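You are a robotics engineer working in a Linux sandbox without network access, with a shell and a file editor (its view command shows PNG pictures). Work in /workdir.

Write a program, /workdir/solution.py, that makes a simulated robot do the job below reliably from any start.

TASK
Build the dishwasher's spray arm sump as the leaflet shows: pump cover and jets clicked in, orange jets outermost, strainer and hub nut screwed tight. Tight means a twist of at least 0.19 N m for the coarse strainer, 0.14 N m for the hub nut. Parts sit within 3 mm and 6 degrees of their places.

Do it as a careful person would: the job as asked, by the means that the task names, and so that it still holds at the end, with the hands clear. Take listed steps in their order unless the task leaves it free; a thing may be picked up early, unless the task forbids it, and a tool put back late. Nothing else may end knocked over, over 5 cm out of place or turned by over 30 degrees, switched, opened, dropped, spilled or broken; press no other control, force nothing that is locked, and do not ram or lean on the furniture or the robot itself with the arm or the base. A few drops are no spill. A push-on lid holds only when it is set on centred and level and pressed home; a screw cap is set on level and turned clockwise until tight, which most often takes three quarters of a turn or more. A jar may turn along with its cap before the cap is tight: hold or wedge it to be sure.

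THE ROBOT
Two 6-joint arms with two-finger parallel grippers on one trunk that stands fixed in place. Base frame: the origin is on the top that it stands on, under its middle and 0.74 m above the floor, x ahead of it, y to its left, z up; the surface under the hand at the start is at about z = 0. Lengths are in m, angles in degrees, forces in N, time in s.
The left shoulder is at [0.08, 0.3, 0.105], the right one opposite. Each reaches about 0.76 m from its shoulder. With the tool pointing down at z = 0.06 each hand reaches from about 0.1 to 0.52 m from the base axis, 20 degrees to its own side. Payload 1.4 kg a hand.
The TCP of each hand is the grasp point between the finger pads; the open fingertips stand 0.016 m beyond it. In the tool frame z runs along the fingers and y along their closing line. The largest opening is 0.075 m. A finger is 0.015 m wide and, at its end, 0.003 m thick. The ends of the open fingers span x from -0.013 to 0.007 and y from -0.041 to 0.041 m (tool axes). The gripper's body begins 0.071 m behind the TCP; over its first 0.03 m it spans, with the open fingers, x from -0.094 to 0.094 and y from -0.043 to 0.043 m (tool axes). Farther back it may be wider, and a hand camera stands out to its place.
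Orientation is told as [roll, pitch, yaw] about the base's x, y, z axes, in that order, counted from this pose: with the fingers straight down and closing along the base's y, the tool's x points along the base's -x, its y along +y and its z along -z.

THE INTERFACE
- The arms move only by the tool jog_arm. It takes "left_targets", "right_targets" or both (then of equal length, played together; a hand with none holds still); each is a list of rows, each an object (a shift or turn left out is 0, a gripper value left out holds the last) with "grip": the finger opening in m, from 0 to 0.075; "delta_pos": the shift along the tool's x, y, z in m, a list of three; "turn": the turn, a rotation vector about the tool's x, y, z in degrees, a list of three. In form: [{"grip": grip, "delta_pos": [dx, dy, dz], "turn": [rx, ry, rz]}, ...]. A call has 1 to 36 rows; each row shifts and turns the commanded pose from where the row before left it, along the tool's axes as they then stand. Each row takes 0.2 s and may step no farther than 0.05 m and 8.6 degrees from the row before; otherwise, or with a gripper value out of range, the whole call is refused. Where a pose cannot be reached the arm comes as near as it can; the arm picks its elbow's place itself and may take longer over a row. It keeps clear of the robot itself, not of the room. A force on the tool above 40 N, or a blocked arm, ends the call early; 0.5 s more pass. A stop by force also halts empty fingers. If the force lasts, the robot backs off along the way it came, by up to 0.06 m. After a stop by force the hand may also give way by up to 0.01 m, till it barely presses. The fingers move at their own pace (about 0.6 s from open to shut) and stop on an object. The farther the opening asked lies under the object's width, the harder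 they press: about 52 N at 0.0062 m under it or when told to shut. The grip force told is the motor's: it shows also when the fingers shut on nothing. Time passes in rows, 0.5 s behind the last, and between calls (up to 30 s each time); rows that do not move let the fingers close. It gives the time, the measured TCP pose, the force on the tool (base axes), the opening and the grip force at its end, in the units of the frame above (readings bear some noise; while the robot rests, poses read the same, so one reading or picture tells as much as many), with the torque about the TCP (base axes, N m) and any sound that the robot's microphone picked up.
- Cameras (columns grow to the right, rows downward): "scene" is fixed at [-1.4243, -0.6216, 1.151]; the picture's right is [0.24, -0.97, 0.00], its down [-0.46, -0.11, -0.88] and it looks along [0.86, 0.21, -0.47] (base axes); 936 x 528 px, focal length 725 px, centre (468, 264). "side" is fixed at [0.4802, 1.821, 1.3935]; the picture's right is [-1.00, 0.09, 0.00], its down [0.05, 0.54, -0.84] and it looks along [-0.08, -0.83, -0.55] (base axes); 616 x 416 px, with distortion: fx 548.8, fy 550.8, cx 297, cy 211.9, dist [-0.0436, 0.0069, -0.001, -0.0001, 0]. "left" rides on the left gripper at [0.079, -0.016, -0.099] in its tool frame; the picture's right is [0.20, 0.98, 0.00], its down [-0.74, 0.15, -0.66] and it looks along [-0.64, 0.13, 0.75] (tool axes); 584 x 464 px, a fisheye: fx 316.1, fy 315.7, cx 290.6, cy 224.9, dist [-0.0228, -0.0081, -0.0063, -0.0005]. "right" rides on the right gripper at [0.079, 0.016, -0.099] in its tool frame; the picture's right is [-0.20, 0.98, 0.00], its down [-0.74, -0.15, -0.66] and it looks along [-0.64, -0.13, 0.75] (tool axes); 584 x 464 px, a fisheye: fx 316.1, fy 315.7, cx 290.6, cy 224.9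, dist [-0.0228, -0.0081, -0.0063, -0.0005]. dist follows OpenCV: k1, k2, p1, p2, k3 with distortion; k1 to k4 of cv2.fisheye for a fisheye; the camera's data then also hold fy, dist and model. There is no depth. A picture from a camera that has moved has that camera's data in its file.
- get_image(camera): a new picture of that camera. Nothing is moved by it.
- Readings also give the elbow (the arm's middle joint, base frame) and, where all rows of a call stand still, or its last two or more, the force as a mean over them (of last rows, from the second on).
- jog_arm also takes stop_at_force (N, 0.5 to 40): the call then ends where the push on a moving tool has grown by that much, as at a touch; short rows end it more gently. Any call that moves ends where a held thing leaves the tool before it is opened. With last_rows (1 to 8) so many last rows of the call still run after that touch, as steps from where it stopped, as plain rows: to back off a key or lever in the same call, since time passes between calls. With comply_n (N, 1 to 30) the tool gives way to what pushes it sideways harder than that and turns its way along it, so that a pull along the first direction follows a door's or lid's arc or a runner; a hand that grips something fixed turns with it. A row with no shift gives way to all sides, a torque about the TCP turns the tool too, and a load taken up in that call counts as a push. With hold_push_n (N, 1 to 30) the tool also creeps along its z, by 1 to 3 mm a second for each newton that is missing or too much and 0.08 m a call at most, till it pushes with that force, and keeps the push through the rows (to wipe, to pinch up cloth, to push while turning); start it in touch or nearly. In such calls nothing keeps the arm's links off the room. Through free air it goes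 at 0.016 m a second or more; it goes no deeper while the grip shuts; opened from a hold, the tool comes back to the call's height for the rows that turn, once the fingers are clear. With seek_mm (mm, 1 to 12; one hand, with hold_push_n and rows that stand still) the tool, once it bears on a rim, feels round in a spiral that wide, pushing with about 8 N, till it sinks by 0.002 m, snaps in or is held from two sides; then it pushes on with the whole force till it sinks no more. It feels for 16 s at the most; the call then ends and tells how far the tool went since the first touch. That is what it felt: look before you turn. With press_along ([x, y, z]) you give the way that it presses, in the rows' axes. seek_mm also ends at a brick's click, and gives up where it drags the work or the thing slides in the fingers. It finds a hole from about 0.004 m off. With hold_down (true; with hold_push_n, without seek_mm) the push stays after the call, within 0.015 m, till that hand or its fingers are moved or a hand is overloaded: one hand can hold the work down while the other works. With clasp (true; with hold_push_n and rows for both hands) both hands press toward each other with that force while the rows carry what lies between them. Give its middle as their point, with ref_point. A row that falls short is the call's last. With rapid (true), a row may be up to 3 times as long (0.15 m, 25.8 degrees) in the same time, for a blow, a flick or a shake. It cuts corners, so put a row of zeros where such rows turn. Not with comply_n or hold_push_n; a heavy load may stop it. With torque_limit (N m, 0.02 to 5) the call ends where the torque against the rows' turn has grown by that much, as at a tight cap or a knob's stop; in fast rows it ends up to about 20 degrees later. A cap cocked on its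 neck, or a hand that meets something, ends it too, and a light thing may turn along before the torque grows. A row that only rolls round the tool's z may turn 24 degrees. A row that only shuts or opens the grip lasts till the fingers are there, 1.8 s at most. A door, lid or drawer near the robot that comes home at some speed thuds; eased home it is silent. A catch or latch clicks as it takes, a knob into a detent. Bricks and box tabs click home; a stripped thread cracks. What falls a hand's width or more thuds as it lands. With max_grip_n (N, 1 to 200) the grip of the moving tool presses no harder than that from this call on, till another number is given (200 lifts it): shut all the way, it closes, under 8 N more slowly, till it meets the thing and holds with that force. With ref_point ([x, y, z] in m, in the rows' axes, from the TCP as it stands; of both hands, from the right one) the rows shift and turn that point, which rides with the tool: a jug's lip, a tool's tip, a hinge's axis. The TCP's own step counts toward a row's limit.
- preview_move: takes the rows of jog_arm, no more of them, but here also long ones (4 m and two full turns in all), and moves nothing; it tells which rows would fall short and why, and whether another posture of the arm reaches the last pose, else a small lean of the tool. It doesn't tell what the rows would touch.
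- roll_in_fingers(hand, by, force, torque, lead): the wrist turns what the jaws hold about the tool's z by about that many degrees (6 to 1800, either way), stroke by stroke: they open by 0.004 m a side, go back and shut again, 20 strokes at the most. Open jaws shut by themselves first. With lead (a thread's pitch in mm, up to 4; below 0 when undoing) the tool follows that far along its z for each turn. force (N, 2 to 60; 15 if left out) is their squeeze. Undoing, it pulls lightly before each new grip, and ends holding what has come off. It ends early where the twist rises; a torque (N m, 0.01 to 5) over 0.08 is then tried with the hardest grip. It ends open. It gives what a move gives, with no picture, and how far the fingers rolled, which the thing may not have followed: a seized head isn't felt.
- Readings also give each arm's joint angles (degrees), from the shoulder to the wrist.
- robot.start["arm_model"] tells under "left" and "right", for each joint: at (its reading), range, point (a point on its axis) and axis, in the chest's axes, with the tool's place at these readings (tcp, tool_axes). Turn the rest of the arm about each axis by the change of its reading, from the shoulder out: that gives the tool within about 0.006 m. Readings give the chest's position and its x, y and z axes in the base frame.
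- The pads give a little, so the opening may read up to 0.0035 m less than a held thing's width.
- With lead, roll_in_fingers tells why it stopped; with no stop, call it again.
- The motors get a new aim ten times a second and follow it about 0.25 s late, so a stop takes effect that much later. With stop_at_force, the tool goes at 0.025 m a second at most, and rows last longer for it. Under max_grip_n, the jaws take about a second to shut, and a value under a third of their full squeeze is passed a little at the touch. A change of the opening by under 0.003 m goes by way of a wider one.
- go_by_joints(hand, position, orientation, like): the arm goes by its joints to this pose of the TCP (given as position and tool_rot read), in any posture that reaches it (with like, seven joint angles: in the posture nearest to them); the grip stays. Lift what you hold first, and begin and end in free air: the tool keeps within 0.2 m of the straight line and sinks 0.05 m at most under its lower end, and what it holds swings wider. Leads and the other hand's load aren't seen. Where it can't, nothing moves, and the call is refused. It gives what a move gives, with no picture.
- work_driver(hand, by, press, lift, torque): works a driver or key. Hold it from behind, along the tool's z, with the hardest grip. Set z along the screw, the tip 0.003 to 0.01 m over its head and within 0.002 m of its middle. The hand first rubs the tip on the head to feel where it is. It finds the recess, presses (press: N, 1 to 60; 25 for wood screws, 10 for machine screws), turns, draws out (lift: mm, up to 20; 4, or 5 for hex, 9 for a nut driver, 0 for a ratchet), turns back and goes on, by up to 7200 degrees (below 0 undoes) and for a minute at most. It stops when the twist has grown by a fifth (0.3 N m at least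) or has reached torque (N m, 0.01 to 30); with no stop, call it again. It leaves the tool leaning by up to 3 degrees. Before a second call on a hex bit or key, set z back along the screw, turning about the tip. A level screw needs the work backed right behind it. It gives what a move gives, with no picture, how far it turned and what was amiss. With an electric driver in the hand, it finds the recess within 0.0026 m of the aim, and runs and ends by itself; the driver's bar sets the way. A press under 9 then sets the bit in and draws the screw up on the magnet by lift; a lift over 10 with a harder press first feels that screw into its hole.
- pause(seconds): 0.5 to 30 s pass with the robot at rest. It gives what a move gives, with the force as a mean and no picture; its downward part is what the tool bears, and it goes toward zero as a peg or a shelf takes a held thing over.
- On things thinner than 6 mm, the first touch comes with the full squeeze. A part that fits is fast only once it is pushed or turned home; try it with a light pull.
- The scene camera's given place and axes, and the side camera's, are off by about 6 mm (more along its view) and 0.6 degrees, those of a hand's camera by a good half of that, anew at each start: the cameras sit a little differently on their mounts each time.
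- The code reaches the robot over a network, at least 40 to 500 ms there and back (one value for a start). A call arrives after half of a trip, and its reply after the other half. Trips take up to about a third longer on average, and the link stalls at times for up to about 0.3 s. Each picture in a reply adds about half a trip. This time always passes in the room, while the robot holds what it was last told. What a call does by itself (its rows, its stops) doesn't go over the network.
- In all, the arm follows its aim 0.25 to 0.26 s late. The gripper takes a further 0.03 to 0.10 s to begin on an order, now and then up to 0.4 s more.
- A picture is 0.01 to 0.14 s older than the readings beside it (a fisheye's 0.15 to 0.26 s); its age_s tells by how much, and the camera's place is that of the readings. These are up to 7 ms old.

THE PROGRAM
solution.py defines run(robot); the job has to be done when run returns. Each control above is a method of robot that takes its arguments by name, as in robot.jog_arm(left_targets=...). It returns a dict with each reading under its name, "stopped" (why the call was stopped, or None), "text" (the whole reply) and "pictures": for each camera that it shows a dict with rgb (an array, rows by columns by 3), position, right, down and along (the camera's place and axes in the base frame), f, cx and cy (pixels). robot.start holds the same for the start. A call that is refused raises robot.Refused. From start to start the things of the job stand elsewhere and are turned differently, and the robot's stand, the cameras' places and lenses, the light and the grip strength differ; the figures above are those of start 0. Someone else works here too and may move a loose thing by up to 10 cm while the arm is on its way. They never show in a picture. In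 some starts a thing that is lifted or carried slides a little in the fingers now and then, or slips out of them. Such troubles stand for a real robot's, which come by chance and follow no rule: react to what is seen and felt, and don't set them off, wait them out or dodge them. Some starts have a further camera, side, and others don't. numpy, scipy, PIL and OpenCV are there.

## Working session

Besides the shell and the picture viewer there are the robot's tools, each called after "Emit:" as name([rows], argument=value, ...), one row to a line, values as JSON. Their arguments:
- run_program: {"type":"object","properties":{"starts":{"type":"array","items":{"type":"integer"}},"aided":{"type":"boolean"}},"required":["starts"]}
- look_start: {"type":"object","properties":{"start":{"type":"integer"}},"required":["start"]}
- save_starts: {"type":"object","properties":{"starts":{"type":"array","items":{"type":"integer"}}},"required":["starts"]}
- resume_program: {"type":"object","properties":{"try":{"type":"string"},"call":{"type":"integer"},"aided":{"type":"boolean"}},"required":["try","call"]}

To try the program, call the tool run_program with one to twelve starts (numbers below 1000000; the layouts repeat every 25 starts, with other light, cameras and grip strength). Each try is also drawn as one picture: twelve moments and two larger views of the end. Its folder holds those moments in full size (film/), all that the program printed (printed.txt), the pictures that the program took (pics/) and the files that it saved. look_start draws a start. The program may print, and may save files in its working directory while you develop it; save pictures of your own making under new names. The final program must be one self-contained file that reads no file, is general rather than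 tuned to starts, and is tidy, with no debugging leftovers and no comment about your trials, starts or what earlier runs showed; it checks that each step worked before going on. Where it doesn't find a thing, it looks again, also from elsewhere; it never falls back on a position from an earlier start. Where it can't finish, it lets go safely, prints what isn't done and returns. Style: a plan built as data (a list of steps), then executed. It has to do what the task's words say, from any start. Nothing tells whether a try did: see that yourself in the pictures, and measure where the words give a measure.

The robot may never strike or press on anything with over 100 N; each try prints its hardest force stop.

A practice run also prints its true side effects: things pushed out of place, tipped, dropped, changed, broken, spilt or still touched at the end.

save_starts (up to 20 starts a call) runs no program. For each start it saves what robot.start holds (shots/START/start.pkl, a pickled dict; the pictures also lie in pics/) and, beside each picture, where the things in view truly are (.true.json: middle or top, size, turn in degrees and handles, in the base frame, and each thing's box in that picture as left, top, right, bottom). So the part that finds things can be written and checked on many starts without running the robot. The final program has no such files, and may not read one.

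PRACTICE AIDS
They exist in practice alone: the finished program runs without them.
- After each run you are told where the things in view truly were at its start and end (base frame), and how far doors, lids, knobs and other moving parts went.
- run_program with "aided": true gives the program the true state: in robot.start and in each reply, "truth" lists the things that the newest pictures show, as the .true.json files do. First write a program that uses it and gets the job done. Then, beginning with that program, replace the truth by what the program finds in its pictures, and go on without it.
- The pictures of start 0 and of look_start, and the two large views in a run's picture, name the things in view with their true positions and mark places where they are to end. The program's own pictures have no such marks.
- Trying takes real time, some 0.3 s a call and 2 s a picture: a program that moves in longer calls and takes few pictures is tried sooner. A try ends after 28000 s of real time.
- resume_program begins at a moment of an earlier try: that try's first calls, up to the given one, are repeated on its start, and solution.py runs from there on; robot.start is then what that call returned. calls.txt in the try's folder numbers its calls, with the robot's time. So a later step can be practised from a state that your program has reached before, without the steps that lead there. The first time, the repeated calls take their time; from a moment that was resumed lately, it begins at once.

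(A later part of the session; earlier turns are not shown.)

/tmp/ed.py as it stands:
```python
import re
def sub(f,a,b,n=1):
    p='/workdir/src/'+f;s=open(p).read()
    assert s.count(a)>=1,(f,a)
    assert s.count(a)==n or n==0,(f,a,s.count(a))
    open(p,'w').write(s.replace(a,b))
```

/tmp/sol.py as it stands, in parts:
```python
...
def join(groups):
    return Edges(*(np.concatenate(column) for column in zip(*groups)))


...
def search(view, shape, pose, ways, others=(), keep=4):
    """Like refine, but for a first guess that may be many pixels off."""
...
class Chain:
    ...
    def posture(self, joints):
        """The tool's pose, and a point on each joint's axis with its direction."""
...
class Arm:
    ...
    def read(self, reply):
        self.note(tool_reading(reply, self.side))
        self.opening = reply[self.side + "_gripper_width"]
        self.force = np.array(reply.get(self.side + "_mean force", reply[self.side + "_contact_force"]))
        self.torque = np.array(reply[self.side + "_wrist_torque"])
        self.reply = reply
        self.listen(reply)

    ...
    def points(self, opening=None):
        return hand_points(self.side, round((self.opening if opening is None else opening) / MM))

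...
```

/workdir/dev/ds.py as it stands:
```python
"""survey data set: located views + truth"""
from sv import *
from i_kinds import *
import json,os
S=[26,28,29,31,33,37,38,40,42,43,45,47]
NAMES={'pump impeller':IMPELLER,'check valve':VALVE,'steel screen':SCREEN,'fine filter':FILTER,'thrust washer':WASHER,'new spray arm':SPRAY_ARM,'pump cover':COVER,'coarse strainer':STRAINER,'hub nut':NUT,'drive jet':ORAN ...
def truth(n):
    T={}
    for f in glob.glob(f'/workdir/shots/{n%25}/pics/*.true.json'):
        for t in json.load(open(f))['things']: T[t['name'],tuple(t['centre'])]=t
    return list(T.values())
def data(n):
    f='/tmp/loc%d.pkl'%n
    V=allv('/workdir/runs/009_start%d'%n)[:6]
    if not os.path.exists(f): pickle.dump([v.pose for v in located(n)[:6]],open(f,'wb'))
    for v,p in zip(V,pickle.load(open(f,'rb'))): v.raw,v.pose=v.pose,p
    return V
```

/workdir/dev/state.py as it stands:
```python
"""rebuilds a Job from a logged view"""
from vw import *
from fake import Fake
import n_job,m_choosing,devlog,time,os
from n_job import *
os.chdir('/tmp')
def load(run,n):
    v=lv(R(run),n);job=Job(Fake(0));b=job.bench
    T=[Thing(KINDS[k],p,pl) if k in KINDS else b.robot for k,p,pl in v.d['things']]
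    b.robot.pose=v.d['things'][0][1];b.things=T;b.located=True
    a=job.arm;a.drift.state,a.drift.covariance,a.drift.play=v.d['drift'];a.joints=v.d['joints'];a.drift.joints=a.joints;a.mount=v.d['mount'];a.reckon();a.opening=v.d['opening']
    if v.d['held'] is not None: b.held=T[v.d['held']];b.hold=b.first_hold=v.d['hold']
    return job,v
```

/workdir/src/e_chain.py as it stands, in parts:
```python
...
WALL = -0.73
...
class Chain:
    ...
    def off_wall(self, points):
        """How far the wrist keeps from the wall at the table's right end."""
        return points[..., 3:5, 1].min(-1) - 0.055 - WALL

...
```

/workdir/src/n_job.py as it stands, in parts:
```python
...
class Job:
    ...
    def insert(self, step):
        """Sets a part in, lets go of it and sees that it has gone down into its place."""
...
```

```bash
cd /workdir; grep -H "leant on" runs/*/dev.txt | cut -c1-230; cat > /tmp/q16.py <<'E'
from state import *
import glob,re
np.set_printoptions(precision=0,suppress=True,linewidth=200)
job,v=load('022_start195',166);ch=job.arm.chain
out=[]
for r in sorted(glob.glob('/workdir/runs/02[12]_*')+glob.glob('/workdir/runs/01[5-9]_*')):
    if not os.path.exists(r+'/dev.txt'): continue
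    L=open(r+'/dev.txt').read().split('\n')
    for l in L:
        m=re.match(r'grasp (.*) width.*joints \[(.*)\]',l)
        if m:
            j=np.array(m[2].split(),float);p=ch.posture(j)[1]*1000
            if p[3:5,1].min()<-635: out.append((p[3:5,1].min(),os.path.basename(r),m[1],j,p[3],p[4]))
for o in sorted(out,key=lambda o:o[0]): print(*o[1:])
E
dev/py /tmp/q16.py
```

```text
runs/015_start76/dev.txt:    c211 r t326 [466.0 -616.7 185.7] w70.2 g0 F [2.8 -2.5 2.3] T[0.06 0.04 0.01] lag [-0.7 8.5 -0.3 -0.8 0.1 0.2]  the right forearm leant on something, up to 40 N | stops so far: 1 | stopped in row 29 (ri
runs/015_start76/dev.txt:    c230 r t350 [178.7 -631.1 249.2] w70.2 g0 F [-1.0 0.7 1.8] T[0.12 0.03 0.03] lag [38.4 39.5 -29.4 -20.8 6.3 36.0]  the right forearm leant on something, up to 37 N | stops so far: 2 | stopped in row 9 
runs/015_start76/dev.txt:    c231 r t354 [340.5 -153.2 238.1] w70.2 g0 F [4.0 -0.6 3.2] T[0.02 0.06 0.08] lag [1.0 -1.1 -0.2 0.2 -0.5 -0.5]  the right forearm leant on something, up to 7 N | stops so far: 2
runs/015_start76/dev.txt:    c249 r t374 [181.9 -632.6 252.3] w70.2 g0 F [-2.1 5.0 -0.6] T[0.33 0.04 0.03] lag [37.9 42.5 -34.1 -17.1 6.8 37.3]  the right forearm leant on something, up to 38 N | hardest press of base, trunk or ar
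runs/015_start76/dev.txt:    c250 r t378 [343.5 -156.9 234.2] w70.2 g0 F [3.5 -1.2 4.4] T[0.08 0.07 0.11] lag [1.9 -1.7 -0.4 0.3 -0.6 -1.1]  the right forearm leant on something, up to 10 N | hardest press of base, trunk or arm so
runs/015_start76/dev.txt:    c268 r t399 [183.1 -648.3 244.4] w70.2 g0 F [0.3 -2.7 2.7] T[0.06 0.00 0.08] lag [37.7 42.4 -34.6 -12.2 7.6 41.2]  the right forearm leant on something, up to 22 N | hardest press of base, trunk or arm
runs/015_start76/dev.txt:    c287 r t424 [258.4 -656.5 205.6] w62.1 g0 F [0.2 -1.1 1.9] T[0.05 0.00 0.06] lag [26.8 25.2 -16.2 -17.0 3.0 25.5]  the right forearm leant on something, up to 13 N | hardest press of base, trunk or arm
runs/015_start88/dev.txt:    c192 r t307 [436.4 -591.8 182.9] w70.4 g0 F [1.4 -1.1 1.3] T[0.06 -0.04 0.00] lag [-5.3 12.5 -7.3 5.4 3.0 -1.4]  the right forearm leant on something, up to 32 N | stops so far: 1 | stopped in row 24 (
runs/015_start88/dev.txt:    c211 r t334 [180.4 -619.8 253.2] w70.4 g0 F [-1.1 -5.6 5.0] T[0.11 0.01 0.08] lag [31.6 42.9 -33.8 -9.8 9.2 36.9]  the right forearm leant on something, up to 48 N | hardest press of base, trunk or arm
runs/022_start195/dev.txt:    c167 r t305 [426.1 -616.3 58.8] w62.0 g0 F [3.3 -4.2 1.4] T[0.03 0.08 -0.01] lag [-0.4 1.3 -1.3 0.4 0.6 0.8]  the right forearm leant on something, up to 18 N | stopped in row 6 (right hand): the arm 
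015_start88 coarse strainer [-54.  62.  27.  88.  38. -26.] [ 355. -711.  231.] [ 358. -714.  157.]
015_start88 coarse strainer [-54.  61.  30.  86.  39. -26.] [ 352. -710.  230.] [ 355. -714.  156.]
015_start76 coarse strainer [-49.  60.  31.  72.  34. -31.] [ 385. -679.  237.] [ 400. -697.  167.]
015_start76 coarse strainer [-49.  59.  32.  72.  33. -31.] [ 385. -678.  239.] [ 400. -695.  169.]
015_start76 coarse strainer [-49.  59.  31.  72.  33. -31.] [ 385. -678.  240.] [ 400. -695.  170.]
015_start76 coarse strainer [-49.  59.  32.  71.  33. -31.] [ 384. -677.  238.] [ 400. -695.  168.]
015_start83 impeller [-48.  60.  33.  88.  31. -47.] [ 397. -668.  228.] [ 397. -668.  154.]
015_start76 coarse strainer [-48.  46.  56.  49.  28. -38.] [ 365. -641.  234.] [ 389. -667.  169.]
022_start195 coarse strainer [-47.  56.  29.  91.   7. -43.] [ 396. -656.  276.] [ 399. -660.  202.]
022_start185 coarse strainer [-49.  41.  63.  49.  27. -39.] [ 350. -629.  244.] [ 372. -654.  177.]
017_start108 impeller [-50.  44.  65.  58.  38. -55.] [ 342. -641.  213.] [ 352. -653.  141.]
017_start126 coarse strainer [-48.  41.  65.  43.  22. -40.] [ 351. -624.  237.] [ 377. -653.  174.]
021_start135 coarse strainer [-46.  43.  56.  57.  22. -40.] [ 371. -625.  255.] [ 392. -646.  188.]
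022_start179 coarse strainer [-47.  39.  66.  46.  22. -44.] [ 351. -617.  248.] [ 376. -643.  183.]
021_start129 coarse strainer [-47.  39.  65.  48.  22. -45.] [ 354. -617.  249.] [ 377. -643.  183.]
017_start110 coarse strainer [-47.  40.  64.  48.  20. -42.] [ 357. -615.  247.] [ 381. -640.  181.]
016_start104 coarse strainer [-47.  37.  70.  39.  20. -46.] [ 345. -610.  239.] [ 372. -639.  177.]
```

View /workdir/runs/022_start195/film/05_328s.png

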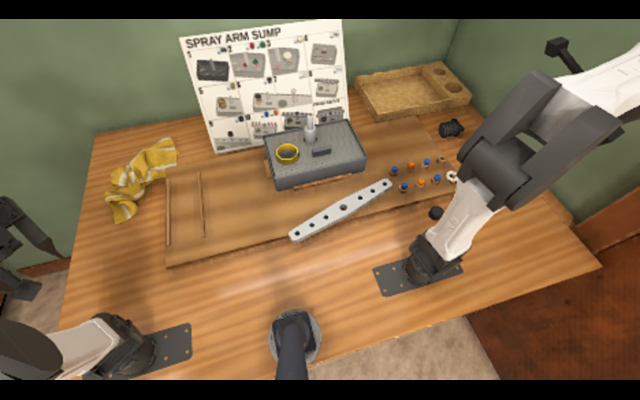

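```bash
cd /workdir; python3 - <<'E'
import sys;sys.path.insert(0,'/tmp')
from ed import sub
sub('e_chain.py',"return points[..., 3:5, 1].min(-1) - 0.055 - WALL","return (points[..., 3:5, 1] - [0.08, 0.06]).min(-1) - WALL")
E
M=1 W=170 dev/lg 022_start188 "===== screw coarse strainer 0" "===== screw coarse strainer 1" | cut -c1-170 | grep -v "^ look\|^ hold" | head -70
```

```text
===== screw coarse strainer 0
 lay 176.07 True [422.5 -377.5 44.3] axis [49.7 86.1 10.5]
grasp coarse strainer width 55.40 tool z [9.2 -31.7 -94.4] joints [-40.2 40.2 55.8 67.9 -10.5 -50.6]
 c187 r t309 [430.5 -596 136.3] w74.8 g0 F [0.1 -0.6 2.9] 
 sight coarse strainer 0.87 103 by [0.1 -1 -0.5] [1.4 0.9 0.2] at [432.2 -602.2 26.4] TRUE [441 -604 26] tilt 83 yaw -148 err [-8.9 2.8 1]
 c189 r t311 [429.6 -599.9 52] w74.8 g0 F [-2 2.2 1.2] 
 sight coarse strainer 0.80 89 by [0 0.1 0.7] [-0.2 0.4 -0.1] at [432.2 -602.1 27.1] TRUE [441 -604 26] tilt 83 yaw -148 err [-8.8 1.8 0.4]
 miss [-2.4 -6.4 4 -0.6 -0.1 -0.7]
 c191 r t313 [427.3 -603.5 52.7] w74.8 g0 F [-0.7 1.6 -1.2] 
 miss [2.5 -1.7 3.5 -0.5 -0.1 -0.1]
 c192 r t315 [429.8 -605.8 53.3] w74.8 g0 F [4.4 -2.4 0.3] 
 miss [-0.2 0.8 2.8 0.1 0.5 -0.2]
 c193 r t316 [433 -609.7 53.9] w74.8 g0 F [-5.3 3.2 -0.4] 
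 sight coarse strainer 0.80 90 by [0.5 0.5 0.4] [-0.1 0.7 -0.2] at [432.7 -601.6 27.5] TRUE [441 -604 26] tilt 83 yaw -148 err [-8.8 1.9 1.1]
 miss [-2.9 0.7 -14.6 0.9 2 -0.3]
 c195 r t319 [433.6 -611.5 41.1] w74.8 g0 F [-3.5 3.6 0.3] 
 miss [-2.2 1.7 -1.6 0.3 0.8 -0.7]
 c196 r t320 [432.2 -612.1 40.9] w74.8 g0 F [-1 1.4 1.1] 
 miss [-0.7 2.3 -1.4 0.5 0.4 -0.3]
 c197 r t322 [430.5 -609.9 38.9] w74.8 g0 F [-5 4.5 -1.1] 
 miss [1.2 -0 0.6 -0.2 -0 0.8]
 c198 r t323 [428.8 -609 37.1] w54.3 g37 F [-6 5.3 -0.6] {'max_grip_n': 40} 
 c199 r t325 [425.5 -606.5 46.5] w54.3 g36 F [-4.6 4.4 -2.9] 
 c201 r t332 [422.5 -375.3 72.4] w54.3 g36 F [3.2 -1.7 2] 
 c203 r t334 [426.5 -369.8 63.1] w54.3 g36 F [6.5 -2.9 0.7] 
 c205 r t336 [428.5 -371 59.1] w54.3 g36 F [6.5 -2.6 1.1] 
 c206 r t337 [425.5 -370.9 53.9] w54.3 g36 F [6.7 -1.8 0.7] 
 c207 r t338 [425.1 -370.8 53.6] w54.3 g36 F [5.5 -2.7 0.9] 
 c208 r t340 [425.4 -370.7 53.5] w74.3 g0 F [0.2 -0.2 -0.1] {'max_grip_n': 200} 
 c209 r t342 [420.5 -372 79] w74.3 g0 F [-0.7 1 -3.3] 
 c210 r t343 [420.9 -373.1 120.3] w74.3 g0 F [-4.4 2.7 -3] 
 c212 r t346 [418.2 -373.6 188.7] w74.3 g0 F [3.5 0.4 0.7] 
 spot coarse strainer 0.65 [422.5 -395 0] 0
 tilt 0 [(-32, (0.28), 3), (-33, (0.28), 3), (-37, (0.26), 2)]
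 tilt 84 [(80, (0.74), 77), (26, (0.51), 83), (24, (0.5), 81)]
 find coarse strainer [74.4 173.3 429.7 -387.3 42.1 77.4]
 TRUE [432 -389 44] tilt 83 yaw 115 err [-2.3 1.7 -1.9]
 lay 236.91 True [320 52.5 48.1] axis [0 0 100]
grasp coarse strainer width 55.40 tool z [-3 -23.9 -97.1] joints [-0.1 32.3 68.4 81.1 -13.8 54.3]
 c214 r t353 [433.3 -370.6 148.2] w74.3 g0 F [-7 -0.5 -3.5] 
 sight coarse strainer 0.79 98 by [0.5 0.4 -0.3] [-3.1 1.8 -0.4] at [430.1 -386.9 41.8] TRUE [432 -389 44] tilt 83 yaw 115 err [-2.3 1.7 -1.9]
 c216 r t356 [441.1 -370.6 80.6] w74.3 g0 F [1.1 -0.7 1.9] 
 sight coarse strainer 0.74 91 by [-0.2 -0.5 0.9] [-0.2 1.6 0.2] at [430 -387.3 42.7] TRUE [432 -389 44] tilt 83 yaw 115 err [-1.9 2.1 -2.2]
 miss [-2.1 1.8 -8.8 -0.4 2.1 0.5]
 c218 r t358 [439.2 -368.9 73.1] w74.3 g0 F [1.2 -0.8 2.7] 
 miss [-0.5 -0.3 -1.2 0.3 0.9 0.2]
 c219 r t360 [439.1 -369.3 63.7] w74 g0 F [5.6 0.6 7.8] 
 sight coarse strainer 0.73 88 by [-0.2 -0 0.5] [-0.1 1 -0.1] at [429.7 -387.4 43.2] TRUE [432 -389 44] tilt 83 yaw 115 err [-2 1.7 -1.3]
 miss [-2.1 -5.2 -8.5 0.1 1.1 -0.8]
 c221 r t362 [439.1 -369.7 62.5] w74 g0 F [2.6 1.9 8.8] 
 miss [-2.1 -4.8 -7.3 -0.2 1 -0.8]
 c222 r t364 [438 -371.9 59.7] w74.4 g0 F [-3.6 2.8 9.6] 
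 miss [-0.9 -2.9 -4.4 -1.1 0.8 -0.1]
 c223 r t365 [437.9 -372.2 59.4] w74.3 g0 F [-2.9 3.7 12.7] 
 miss [-0.7 -2.6 -4.2 -1.1 0.7 -0.1]
 c224 r t367 [438.3 -372.4 58.8] w74.3 g0 F [-0.6 3.1 14.8] 
 miss [-1.1 -2.4 -3.6 -1.1 0.6 -0.1]
 c225 r t368 [438 -372.9 58.7] w74.3 g0 F [-2.8 3.4 17.6] 
 c226 r t369 [437.8 -372.9 58.8] w74.3 g0 F [2.3 2.5 16.8] 
 c227 r t371 [437.2 -373 59.6] w74.3 g0 F [-5.3 1.9 10.6] 
 miss [1.3 1.1 5.1 -0.9 -0.2 -0]
 c228 r t372 [437.2 -373.3 59.7] w74.3 g0 F [0.3 1.6 11] 
 miss [1.3 1.5 4.9 -0.7 -0.2 0]
 c229 r t374 [435.6 -373.9 60.5] w74.3 g0 F [-6 0.7 6.9] 
 miss [3.1 2.2 4.2 -0.3 -0.8 0.8]
 c230 r t375 [435.7 -373.3 61.5] w74.3 g0 F [-6.5 0.1 5.1] 
 miss [3 1.7 3.1 0.3 -1.1 0.6]
 c231 r t376 [436.2 -373 62.4] w74.3 g0 F [-7.3 -0.6 4.4] 
 miss [2.6 1.6 2.1 0.7 -1.4 0.4]
 sight coarse strainer 0.79 97 by [-0.1 -0 0.5] [-0.5 1.5 -0.2] at [429.7 -387.4 43.7] TRUE [432 -389 44] tilt 83 yaw 115 err [-2.3 1.6 -0.8]
```

```bash
cd /workdir; W=170 dev/ar 022_start194 1 14 3; grep -A1 "find steel screen" runs/022_start194/dev.txt | cut -c1-170; python3 - <<'E'
import pickle,glob
last=None
for f in sorted(glob.glob('/workdir/runs/022_start194/v/*.pkl')):
    d=pickle.load(open(f,'rb'))
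    for t in d['truth'] or []:
        if 'leaflet' in t['name'] and (t['centre'],t['yaw'])!=last: last=t['centre'],t['yaw'];print(f[-8:],last)
E
```

```text
 sight steel screen 0.86 255 by [-1.8 0.8 -1.6] [-0.1 0.2 0.1] at [357 196.6 39.5] TRUE [373 195 39] tilt 0 yaw 0 err [-14.2 0.8 2.1]
 c110 r t203 [371.5 163.3 61.2] w68.4 g0 F [-4.8 -6.3 -0.6] 
 c111 r t205 [371.1 162.1 53.7] w68.4 g0 F [-4 -5 -0.3] 
 c112 r t206 [370.7 161.2 52] w68.4 g0 F [-1.3 -3.1 -0.3] 
 c113 r t208 [370.7 160.8 51.8] w49.6 g53 F [-2.1 -3.3 0.7] {'max_grip_n': 200} 
 c114 r t209 [367.3 155.8 56.1] w49.6 g53 F [-8.4 -9.8 -3.1] 
 hold 0.82 208 0.82 209 centre [-0.1 0.2 9.9] turn [-1 -0 0.2]
 look 115 0.75 15 moved [0 0 0] [0 0 0] TRUE [369 190 43] tilt 2 yaw 0 err [-16.3 1.1 0.2]
seat 55.72 joints [25.2 -1.8 103.5 46.8 -14.2 -20.2]
 c116 r t213 [374.7 140.2 214.2] w0 g39 F [-4.2 -5.1 -2.3] stopped in row 10 (right hand): the held thing left the tool; 
TROUBLE the steel screen has left the fingers 
===== insert steel screen 1
 c117 r t214 [370.7 144.7 211.2] w7.8 g0 F [-4.9 -5.6 -4] {'max_grip_n': 200} 
 c118 r t220 [368.6 -180.2 234.2] w7.8 g0 F [4.7 1.8 3.3] 
  find steel screen [83.9 449.8 357.5 194.7 36.5 0.4]
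    TRUE [373.0 195.0 39.0] tilt 0 yaw 0.0 err [-15.5 -0.3 -2.5]
--
  find steel screen [88.9 562.0 357.2 176.9 37.0 0.3]
    TRUE [373.0 178.0 39.0] tilt 0 yaw -4.0 err [-15.8 -1.1 -2.0]
```

```bash
cd /workdir; cat src/b_shapes.py src/g_parts.py; sed -n 1,128p src/d_matching.py
```

```text
from a_geometry import *  # DEV


# ---------------------------------------------------------------- edge models

# A paint tells how a surface stands out from what lies behind it, as weights on the logarithms
# of brightness, red over green and green over blue.
LIGHT, DARK = (1, 0, 0), (-1, 0, 0)
WHITE, BLACK, GREY = (0.8, -0.5, -0.5), (-0.8, -0.4, -0.4), (-0.15, -0.8, -0.8)
RED, GREEN, BLUE = (0, 1, -0.2), (0, -0.8, 0.1), (0, -0.5, -0.5)
YELLOW, ORANGE = (0.1, -0.3, 0.8), (0.1, 0.7, 0.7)
EITHER = (0, 0, 0)

# The least and the most by which each paint's three logarithms differ from those of the wood.
HUES = {WHITE: ((0.2, -0.5, -0.6), (9, -0.12, -0.15)), GREY: ((-0.8, -0.5, -0.6), (0.45, -0.15, -0.2)),
        BLACK: ((-9, -0.5, -0.6), (0, -0.08, -0.12)), RED: ((-9, 0.45, -9), (9, 9, 0.05)),
        GREEN: ((-9, -9, -0.2), (9, -0.5, 9)), BLUE: ((-9, -9, -9), (9, -0.35, -0.55)),
        YELLOW: ((-9, -0.4, 0.2), (9, 0.06, 9)), ORANGE: ((-0.6, 0.13, 0.02), (9, 0.5, 9))}

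Edges = namedtuple("Edges", "point tangent outward paint")


def join(groups):
    return Edges(*(np.concatenate(column) for column in zip(*groups)))


class Shape:
    """A rigid thing as a camera sees it: sharp edges, round outlines, and solids that hide them."""

    def __init__(self):
        self.sharp = np.zeros((0, 6, 3))
        self.cones, self.tubes, self.boxes = [], [], []

    def add_edge(self, point, tangent, face, other_face, paint, crease):
        """Edge points between two faces. Where both faces show, the crease's paint counts."""
        crease = (np.nan,) * 3 if crease is None else crease
        columns = np.broadcast_arrays(point * MM, tangent, face, other_face, paint, crease)
        self.sharp = np.concatenate([self.sharp, np.stack(columns, axis=1)])

    def circle(self, radius, z, paint, at=(0, 0), faces=((0, 1), (1, 0)), crease=LIGHT):
        """A round edge; its two faces are given by their normals as (radial, upward)."""
        count = int(np.clip(2.6 * radius, 16, 64))
        ring = heading(np.arange(count) * 360 / count)
        normals = [unit(ring * radial + Z * upward) for radial, upward in faces]
        self.add_edge(ring * radius + [*at, z], np.cross(Z, ring), *normals, paint, crease)
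        return self

    def lathe(self, profile, paint, at=(0, 0), bore=0, crease=None):
        """A turned body, by the (radius, z) corners of its outside from the bottom up."""
        corners = np.array([(0, profile[0][1]), *profile, (0, profile[-1][1])], float)
        normals = unit(np.diff(corners, axis=0)[:, ::-1] * [1, -1])
        for (radius, z), below, above in zip(profile, normals, normals[1:]):
            if below[0] * above[1] - below[1] * above[0] > 0.01:
                self.circle(radius, z, paint, at, (above, below), crease)
        for (r0, z0), (r1, z1) in zip(profile, profile[1:]):
            if z1 > z0:
                self.cones.append((np.array([*at, r0, z0, r1, z1]) * MM, paint))
                self.tube(min(r0, r1), z0, z1, at, bore)
        return self

    def hole(self, radius, z, at=(0, 0), paint=LIGHT, crease=LIGHT, up=1):
        return self.circle(radius, z, paint, at, ((0, up), (-1, 0)), crease)

    def stripe(self, radius, z, paint, side):
        """The border of a band of paint round a body; the paint lies above it or, with side -1, below."""
        return self.circle(radius, z, paint, faces=((1, 0.1 * side), (1, -0.1 * side)), crease=paint)

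    def line(self, start, end, face, other_face, paint, crease=None, step=6):
        start, end = np.array(start, float), np.array(end, float)
        count = max(2, int(np.linalg.norm(end - start) / step))
        points = start + np.outer((np.arange(count) + 0.5) / count, end - start)
        self.add_edge(points, unit(end - start), unit(face), unit(other_face), paint, crease)
        return self

    def prism(self, outline, z0, z1, paint, crease=LIGHT, step=6, foot=True):
        """The top and bottom edges of an upright body with an anticlockwise outline."""
        for a, b in zip(outline, [*outline[1:], outline[0]]):
            side = (b[1] - a[1], a[0] - b[0], 0)
            self.line((*a, z1), (*b, z1), Z, side, paint, crease, step)
            if foot:
                self.line((*a, z0), (*b, z0), side, -Z, paint, None, step)
        return self

    def solid(self, low, high):
        self.boxes.append(np.array([low, high]) * MM)
        return self

    def edges(self, eye):
        """The edges that face an eye in the shape's own frame, hidden or not."""
        point, tangent, face, other, paint, crease = self.sharp.transpose(1, 0, 2)
        sight = unit(eye - point)
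        shows, other_shows = (face * sight).sum(1) > 0, (other * sight).sum(1) > 0
        outline = shows != other_shows
        keep = outline | (shows & other_shows & ~np.isnan(crease[:, 0]))
        outward = np.where(outline[:, None], face + other, other - face)
        paint = np.where(outline[:, None], paint, crease)
        groups = [Edges(point[keep], tangent[keep], outward[keep], paint[keep])]
        for (x, y, r0, z0, r1, z1), cone_paint in self.cones:
            offset, slope = eye - [x, y, z0], (r1 - r0) / (z1 - z0)
            cosine = (r0 + slope * offset[2]) / (np.hypot(*offset[:2]) + 1e-9)
            if abs(cosine) >= 1:
                continue
            count = max(1, int((z1 - z0) / 0.0025))
            height = (np.arange(count)[:, None] + 0.5) / count * (z1 - z0)
            for side in (-1, 1):
                out = heading(bearing(offset) + side * np.degrees(np.arccos(cosine)))
                along = Z + slope * out
                points = [x, y, z0] + r0 * out + height * along
                groups.append(Edges(*np.broadcast_arrays(points, unit(along), out, cone_paint)))
        return join(groups)

    def hides(self, points, eye, margin=-0.0004):
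        """Which points have one of the solids, grown by the margin, between them and the eye."""
        sight = eye - points
        sight = np.where(np.abs(sight) < 1e-9, 1e-9, sight)
        hidden = np.zeros(len(points), bool)
        for low, high in self.boxes:
            t0, t1 = (low - margin - points) / sight, (high + margin - points) / sight
            enter, leave = np.minimum(t0, t1).max(1), np.maximum(t0, t1).min(1)
            hidden |= np.maximum(enter, 0) < np.minimum(leave, 1)
        for x, y, bore, radius, z0, z1 in self.tubes:
            ends = (np.array([[z0 - margin], [z1 + margin]]) - points[:, 2]) / sight[:, 2]
            enter, leave = np.maximum(ends.min(0), 0), np.minimum(ends.max(0), 1)
            start, run = points[:, :2] - [x, y], sight[:, :2]
            nearest = np.clip(-(start * run).sum(1) / (run * run).sum(1), enter, leave)
            least, first, last = (np.hypot(*(start + run * t[:, None]).T)
                                  for t in (nearest, enter, leave))
            hidden |= ((enter < leave) & (least < radius + margin)
                       & (np.maximum(first, last) > bore - margin))
        return hidden

    def tube(self, radius, z0, z1, at=(0, 0), bore=0):
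        self.tubes.append(np.array([*at, bore, radius, z0, z1]) * MM)
        return self

    def pieces(self):
        """The corners of each solid."""
        ring = heading(np.arange(16) * 22.5)
        return ([np.array(list(product(*box.T))) for box in self.boxes]
                + [np.vstack([ring * radius + [x, y, z] for z in heights])
                   for x, y, _, radius, *heights in self.tubes])


def rectangle(half_x, half_y, at=(0, 0)):
    return [(at[0] + sx * half_x, at[1] + sy * half_y)
            for sx, sy in ((-1, -1), (1, -1), (1, 1), (-1, 1))]


class Group:
    """Shapes, each at its pose, that are matched as one. Some only hide the others."""

    def __init__(self, members, screens=()):
        self.members = list(members)
        self.all = [*self.members, *screens]

    def pieces(self):
        return [carry(pose, piece) for shape, pose in self.members for piece in shape.pieces()]

    def edges(self, eye):
        groups = []
        for shape, pose in self.members:
            point, tangent, outward, paint = shape.edges(carry(inverse(pose), eye))
            turn = pose[:3, :3].T
            groups.append(Edges(carry(pose, point), tangent @ turn, outward @ turn, paint))
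        return join(groups)

    def hides(self, points, eye, margin=-0.0004):
        hidden = np.zeros(len(points), bool)
        for shape, pose in self.all:
            into, left = inverse(pose), ~hidden
            hidden[left] = shape.hides(carry(into, points[left]), carry(into, eye), margin)
        return hidden
from b_shapes import *  # DEV


# ---------------------------------------------------------------- the sump and its parts

# The sump's frame has its origin on the table under the tub's middle, y along the board.
BOARD, RIM, FLOOR = 18, 75.3, 22
BOARD_LOW, BOARD_HIGH = (-207.8, -364.3), (91.2, 403.7)
PUMP, VALVE_SEAT, WELL, POST = (5.3, -68.3), (-39.7, -2.9), (-9.6, 74.4), (32.6, 0.1)
SHOULDER, STUD = 110.5, 144.3
JET_HOLDERS = [(x, y) for x in (-165.9, -107.9) for y in (-195.3, -243.3, -291.3)]
JET_HOLES, ARM_SIDE = (52, 92, 132), 16.2


def tub_shape():
    shape = Shape().solid((-80, -125, BOARD), (80, 125, FLOOR)).solid((-88, -75, BOARD), (-80, 75, 26))
    outer, inner = rectangle(79.7, 124.8), rectangle(76.9, 121.4)
    for index, side in enumerate((-Y, X, Y, -X)):
        ends, trim = (index, (index + 1) % 4), 6 * np.cross(Z, side)
        for corners, z, faces, paint, crease in (
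                (outer, RIM, (Z, side), GREY, LIGHT), (inner, RIM, (Z, -side), LIGHT, LIGHT),
                (outer, BOARD, (side, -Z), GREY, None)):
            start, end = (np.append(corners[i], z) for i in ends)
            shape.line(start + trim, end - trim, *faces, paint, crease)
        wall = np.array([(*outer[ends[0]], BOARD), (*inner[ends[1]], RIM)])
        shape.solid(wall.min(0), wall.max(0))
    for at, z, radius, bore in ((PUMP, 36.4, 23.8, 20.3), (VALVE_SEAT, 43.4, 11.1, 6),
                                (WELL, 51.8, 33.25, 29.95)):
        shape.circle(radius, z, LIGHT, at).hole(bore, z, at).tube(radius, FLOOR, z, at, bore)
    shape.circle(1.7, 39.8, LIGHT, PUMP)
    return shape.lathe([(16, FLOOR), (16, SHOULDER), (8, SHOULDER), (8, STUD)], EITHER, POST, crease=LIGHT)


def board_shape():
    middle, half = np.add(BOARD_HIGH, BOARD_LOW) / 2, np.subtract(BOARD_HIGH, BOARD_LOW) / 2
    shape = Shape().prism(rectangle(*half, middle), 0, BOARD, EITHER, step=8, foot=False)
    for at in JET_HOLDERS:
        shape.tube(10, BOARD, 30, at)
    shape.tube(10, BOARD, 33, (-107.9, -340)).solid((-188, -348, BOARD), (-148, -328, 26))
    for x in (-188, -151):
        shape.solid((x, -348, BOARD), (x + 3, -328, 31))
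    return shape.solid((*BOARD_LOW, -10), (*BOARD_HIGH, BOARD))


def behind_board_shape():
    """The space behind the board is left to the leaflet and the tray."""
    shape = Shape().solid((BOARD_HIGH[0], -700, 0), (400, -225, 40))
    for level in range(9):
        shape.solid((117 + 12 * level, -195, 0), (400, 260, 30 * (level + 1)))
    return shape


# Each part's frame has its origin under its middle and z upward, as the part is to sit.

def valve_shape():
    return Shape().lathe([(3, 0), (5, 4), (5, 14.2), (9.65, 14.2), (9.65, 26.2), (8.2, 28.6)], RED)


def impeller_shape():
    shape = Shape().lathe([(17.25, 0), (17.25, 3.1)], GREEN).tube(11, 3, 10)
    return shape.lathe([(7.4, 12), (7.4, 24)], GREEN).hole(3, 24).hole(3, 0, up=-1)


def cover_shape():
    shape = Shape().lathe([(27.8, 0), (27.8, 23), (26.4, 27.6)], WHITE, crease=LIGHT)
    return shape.hole(24.5, 0, up=-1)


def screen_shape():
    shape = Shape().prism(rectangle(119, 74), 0, 3, EITHER, EITHER)
    shape.hole(30.3, 3, (-73.8, -10.2), EITHER, EITHER).hole(18, 3, (0, 31.5), EITHER, EITHER)
    shape.prism(rectangle(24.5, 4.8, (13.1, -30.2)), 3, 24.3, DARK, EITHER, step=3)
    for low, high in (((-119, -74), (-104, 74)), ((-104, -74), (-43, -41)), ((-104, 20), (-43, 74)),
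                      ((-43, -74), (-18, 74)), ((-18, -74), (18, 13)), ((-18, 50), (18, 74)),
                      ((18, -74), (119, 74))):
        shape.solid((*low, 0), (*high, 3))
    return shape.solid((-11.4, -35, 3), (37.4, -25.8, 24.1))


def filter_shape():
    shape = Shape().lathe([(28.05, 0), (28.05, 62.2)], YELLOW, bore=25, crease=LIGHT)
    shape.stripe(28.05, 44.2, YELLOW, 1).stripe(28.05, 7.8, YELLOW, -1)
    return shape.hole(24.95, 62.2).hole(24.95, 0, up=-1)


def strainer_shape():
    shape = Shape().lathe([(21.5, 0), (23.2, 3.6), (23.2, 40), (27.7, 40), (27.7, 43.4)], BLACK)
    shape.prism(rectangle(20.6, 5.7), 43.4, 60.1, BLACK, EITHER, step=2, foot=False)
    return shape.solid((-20.6, -5.7, 43.4), (20.6, 5.7, 60.1))


def washer_shape():
    shape = Shape().lathe([(16.1, 0), (16.1, 3.7)], WHITE, bore=8.9, crease=LIGHT)
    return shape.hole(8.9, 3.7, paint=WHITE).hole(8.9, 0, paint=WHITE, up=-1)


def spray_arm_shape():
    half = [(150, 9.3), (144, 14.4), (4, 22.1), (-4, 22.1), (-144, 14.4), (-150, 9.3)]
    shape = Shape().prism(half + [(-x, -y) for x, y in half], 0, 16.2, WHITE, step=5).hole(8.9, 16.2)
    for side in (-1, 1):
        for x in JET_HOLES:
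            shape.hole(5.4, 16.2, (side * x, 0))
        for near in range(0, 150, 25):
            width, ends = 21 - near / 19, sorted([side * near, side * (near + 25)])
            shape.solid((ends[0], -width, 0), (ends[1], width, 16.2))
    return shape


def nut_shape():
    return Shape().lathe([(16.1, 0), (16.1, 18.4), (14.1, 21.8)], BLACK).hole(8.5, 0, up=-1)


def jet_shape(paint):
    shape = Shape().lathe([(3.5, 0), (4.5, 2.3), (4.5, 8), (7.75, 8), (7.75, 18.7), (5.7, 22)], paint)
    return shape.hole(1.6, 22)


def cup_shape():
    shape = Shape().lathe([(27.5, 0), (27.5, 85)], EITHER, bore=26, crease=LIGHT)
    return shape.hole(26, 85)


def bottle_shape():
    shape = Shape().lathe([(21, 0), (21, 80), (17, 88), (11.5, 93)], EITHER)
    return shape.lathe([(11.5, 93), (11.5, 107), (7, 107), (7, 117)], BLACK)
from b_shapes import *  # DEV


# ---------------------------------------------------------------- pictures

class Lens:
    """The fisheye of a hand camera."""

    def __init__(self, picture):
        self.focal = np.array([picture["f"], picture.get("fy", picture["f"])])
        self.centre = np.array([picture["cx"], picture["cy"]])
        self.terms = np.append(np.array(picture.get("dist", [0] * 4))[3::-1], 1)

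    def project(self, points):
        off_axis = np.hypot(points[..., 0], points[..., 1]) + 1e-12
        angle = np.arctan2(off_axis, points[..., 2])
        bent = np.minimum(angle, 1.3)
        radius = angle * np.polyval(self.terms, bent * bent)
        return self.centre + self.focal * points[..., :2] * (radius / off_axis)[..., None]

    def rays(self, pixels):
        flat = (np.asarray(pixels, float) - self.centre) / self.focal
        radius = angle = np.hypot(flat[..., 0], flat[..., 1]) + 1e-12
        for _ in range(8):
            angle = radius / np.polyval(self.terms, angle * angle)
        sideways = flat * (np.sin(angle) / radius)[..., None]
        return np.concatenate([sideways, np.cos(angle)[..., None]], axis=-1)


def camera_pose(picture):
    axes = np.array([picture["right"], picture["down"], picture["along"]], float).T
    return frame(picture["position"], Rotation.from_matrix(axes).as_matrix())


def sample(image, pixels):
    return cv2.remap(image, pixels.astype(np.float32), None, cv2.INTER_LINEAR,
                     borderMode=cv2.BORDER_REPLICATE)


class View:
    """A picture, the pose of its camera, and the mask of the pixels that show the room."""

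    def __init__(self, picture):
        self.lens, self.pose = Lens(picture), camera_pose(picture)
        self.rgb = np.asarray(picture["rgb"])
        self.colour = cv2.GaussianBlur(self.rgb.astype(np.float32), (0, 0), 0.7)
        red, green, blue = np.log(self.colour + 10).transpose(2, 0, 1)
        self.tone = np.dstack([(red + green + blue) / 3, red - green, green - blue])
        rows, columns = np.indices(red.shape)
        off_centre = np.hypot(columns - self.lens.centre[0], rows - self.lens.centre[1])
        self.free = off_centre < self.lens.focal[0] * 0.96
        self.free[:3] = self.free[-3:] = self.free[:, :3] = self.free[:, -3:] = False

    @property
    def eye(self):
        return self.pose[:3, 3]

    def project(self, points):
        return self.lens.project(carry(inverse(self.pose), points))

    def rays(self, pixels):
        return self.lens.rays(pixels) @ self.pose[:3, :3].T

    def beside(self, pieces):
        """The mask of the free pixels beside convex pieces, which are given by points."""
        covered = np.zeros(self.free.shape, np.uint8)
        for points in pieces:
            cv2.fillConvexPoly(covered, cv2.convexHull(np.rint(self.project(points)).astype(np.int32)), 1)
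        return self.free & (cv2.dilate(covered, np.ones((5, 5), np.uint8)) == 0)

    def shows(self, pixels):
        limits = np.array(self.free.shape[::-1]) - 1
        columns, rows = np.moveaxis(np.clip(np.rint(pixels), 0, limits).astype(int), -1, 0)
        return self.free[rows, columns]

    def stain(self, paint):
        """The mask of the pixels that have this paint."""
        wooden = self.free & (self.tone[..., 1:] > 0.15).all(-1)
        wood = np.median(self.tone[wooden | (wooden.sum() < 500)], axis=0)
        return cv2.inRange(self.tone - wood, *HUES[paint]) > 0

    def visible(self, shape, pose, others=()):
        """The shape's edges that this view shows, in the shape's frame."""
        eye = carry(inverse(pose), self.eye)
        edges = shape.edges(eye)
        points = carry(pose, edges.point)
        keep = self.shows(self.project(points))
        keep[keep] = ~shape.hides(edges.point[keep], eye)
        for other, other_pose in others:
            into = inverse(other_pose)
            keep[keep] = ~other.hides(carry(into, points[keep]), carry(into, self.eye), 0.0003)
        return Edges(*(column[keep] for column in edges))

    def trace(self, edges, pose):
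        """Pixels of the edges and their outward normals in the picture."""
        pixels, ahead, outside = self.project(carry(pose, [
            edges.point, edges.point + 1e-4 * edges.tangent, edges.point + 1e-4 * edges.outward]))
        normals = unit((ahead - pixels)[:, ::-1] * [1, -1])
        return pixels, normals * np.sign(((outside - pixels) * normals).sum(1, keepdims=True))

    def find(self, pixels, normals, paint, reach):
        """For each edge point, how far out along its normal the edge shows, and how clearly."""
        steps = np.arange(-np.ceil(2 * reach) - 5, np.ceil(2 * reach) + 6) / 2
        track = pixels[:, None] + steps[:, None] * normals[:, None]
        aside = normals[:, None, ::-1] * [1, -1]
        tone, colour = (sum(sample(image, track + k * aside) for k in (-1, 0, 1)) / 3
                        for image in (self.tone, self.colour))
        drop = contrast(tone[:, :-4] - tone[:, 4:], paint[:, None])
        peak = np.zeros(drop.shape, bool)
        peak[:, 1:-1] = (drop[:, 1:-1] >= drop[:, :-2]) & (drop[:, 1:-1] > drop[:, 2:])
        clarity = np.where(peak & (drop > 0.035), drop / (np.abs(drop) + 0.12), 0)
        best = (clarity * np.exp(-(steps[2:-2] / reach) ** 2)).argmax(1)
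        index = np.arange(len(best))
        change = colour[:, :-4] - colour[:, 4:]
        slope = (change * unit(change[index, best])[:, None]).sum(2)
        near = np.clip(best[:, None] + np.arange(-2, 3), 1, slope.shape[1] - 2)
        top = near[index, slope[index[:, None], near].argmax(1)]
        before, middle, after = (slope[index, top + k] for k in (-1, 0, 1))
        fraction = np.clip((after - before) / np.maximum(4 * middle - 2 * (before + after), 1e-6),
                           -0.5, 0.5)
        return steps[top + 2] + fraction / 2, clarity[index, best]


def contrast(change, paint):
    """How much a change of tone looks like stepping from the paint off its edge."""
    return np.where(paint.any(-1), (change * paint).sum(-1), 0.8 * np.abs(change).max(-1))
```

```bash
cd /workdir; cat dev/plantest.py; ls shots | xargs; python3 - <<'E'
import json,glob,re
rows={}
for d in sorted(glob.glob('/workdir/shots/*'),key=lambda s:int(s.split('/')[-1])):
    n=int(d.split('/')[-1])
    T={}
    for f in glob.glob(d+'/pics/*.true.json'):
        j=json.load(open(f));j=j if isinstance(j,list) else j.get('things',j)
        for t in j: T[t['name']]=t
    rows[n%25]=T
for k in sorted(rows):
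    print(k,' '.join('%s(%d,%d,t%d)'%(n.split()[-1][:3],t['centre'][0]*1000,t['centre'][1]*1000,t['tilt']) for n,t in sorted(rows[k].items()) if re.search('impeller|cover|strainer|nut|new spray',n)))
E
```

```text
"""offline planning test on true layouts"""
from ds import *
from fake import Fake
import n_job,m_choosing,devlog,time,os
from n_job import *
os.chdir('/tmp');L=[]
m_choosing.say=lambda *a:L.append(' '.join(devlog.fmt(x) for x in a))
for n in [int(x) for x in sys.argv[1].split(',')]:
    job=Job(Fake(0));b=job.bench;V=data(n)
    for t in b.things[1:]: t.pose=J
    b.located=True;b.find_beside_sump(V)
    for step in PLAN[:9]:
        ts=[t for t in b.loose() if t.kind is step.kind]
        if not ts: ts=[Thing(SCREEN,frame((.373,.195,.027),about(2,0)))];b.things+=ts
        t=ts[0];o=[];t0=time.time()
        for k in range(4):
            L.clear()
            if not (t.kind.stands and k<2 and angle_between(t.pose[:3,2],Z)>60) and job.planner.best_grasp(t,step):
                if o: print(n,t.kind.name,o,'then',L,'%.1fs'%(time.time()-t0))
                break
            L.clear()
            try: h,pose,(pinch,tool)=job.planner.best_lay(t,step)
            except Trouble as e: print(n,t.kind.name,o,e,t.middle.round(3),t.pose[:3,2].round(2));break
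            o.append('axis %s '%t.pose[:3,2].round(2)+L[-1]+' w%.0f pick z %s put z %s'%(pinch.width*1000,(t.pose@tool)[:3,2].round(2),(pose@tool)[:3,2].round(2)))
            tilt=angle_between(pose[:3,2],Z);st=0 if tilt<60 and t.kind.stands else min(t.kind.tilts,key=lambda r:abs(r-90))
            t.pose=t.kind.resting(carry(pose,t.kind.middle)*[1,1,0]+Z*carry(pose,t.kind.corners)[:,2].min(),spin(unit(swing(Z,pose[:3,2]))*(st-tilt))@pose[:3,:3])
        else: print(n,t.kind.name,'FAIL',o)
        t.pose=job.planner.seats(step)[0];t.placed=True
0 1 10 11 12 13 14 15 16 17 18 19 2 20 21 22 23 3 4 5 6 7 8 9
0 str(452,-438,t0) nut(282,-263,t0) arm(178,-159,t0) cov(391,-345,t0) imp(449,-573,t0)
1 str(492,-608,t83) nut(165,-515,t180) arm(273,-170,t0) cov(188,-217,t0) imp(432,-427,t0)
2 str(401,-424,t0) nut(204,-529,t0) arm(179,-204,t0) cov(404,-507,t0) imp(414,-580,t0)
3 str(189,-328,t0) nut(445,-503,t0) arm(216,-111,t10) cov(401,-398,t0) imp(179,-459,t0)
4 str(497,-600,t83) nut(444,-439,t0) arm(239,-124,t0) cov(391,-345,t0) imp(207,-422,t40)
5 str(436,-464,t0) nut(176,-467,t0) arm(292,-158,t0) cov(194,-160,t0) imp(464,-564,t0)
6 str(472,-498,t0) nut(178,-535,t0) arm(185,-247,t0) cov(300,-272,t0) imp(293,-183,t0)
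7 str(478,-460,t0) nut(205,-380,t0) arm(241,-166,t0) cov(441,-578,t0) imp(404,-334,t0)
8 str(383,-513,t0) nut(201,-412,t0) arm(186,-142,t12) cov(403,-380,t0) imp(482,-562,t120)
9 str(187,-449,t0) nut(425,-548,t0) arm(198,-142,t12) cov(391,-345,t0) imp(491,-427,t0)
10 str(491,-589,t83) nut(198,-412,t0) arm(179,-157,t0) cov(382,-497,t0) imp(398,-425,t0)
11 str(475,-551,t0) nut(388,-514,t0) arm(185,-157,t0) cov(296,-168,t0) imp(190,-384,t0)
12 str(262,-284,t0) nut(201,-447,t0) arm(176,-180,t0) cov(272,-195,t0) imp(382,-551,t0)
13 str(441,-604,t83) nut(360,-554,t90) arm(191,-181,t0) cov(391,-345,t0) imp(380,-454,t0)
14 str(454,-561,t0) nut(432,-433,t0) arm(196,-82,t10) cov(391,-345,t0) imp(207,-459,t43)
15 str(453,-567,t0) nut(447,-490,t0) arm(273,-170,t0) cov(180,-376,t0) imp(209,-314,t49)
16 str(490,-502,t0) nut(204,-520,t0) arm(273,-170,t0) cov(389,-414,t0) imp(203,-239,t33)
17 str(424,-460,t0) nut(197,-495,t90) arm(273,-170,t0) cov(170,-213,t0) imp(427,-579,t0)
18 str(478,-460,t0) nut(152,-297,t180) arm(196,-50,t7) cov(487,-558,t0) imp(183,-508,t0)
19 str(478,-460,t0) nut(369,-481,t0) arm(208,-70,t12) cov(408,-363,t0) imp(406,-558,t0)
20 str(432,-596,t83) nut(180,-410,t0) arm(250,-184,t0) cov(408,-410,t0) imp(202,-533,t0)
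21 str(478,-460,t0) nut(269,-206,t0) arm(170,-226,t0) cov(300,-88,t0) imp(295,-300,t0)
22 str(454,-466,t0) nut(416,-571,t0) arm(204,-158,t12) cov(196,-358,t21) imp(195,-506,t0)
23 str(478,-460,t0) nut(165,-385,t0) arm(217,-182,t12) cov(380,-500,t0) imp(179,-474,t0)
```

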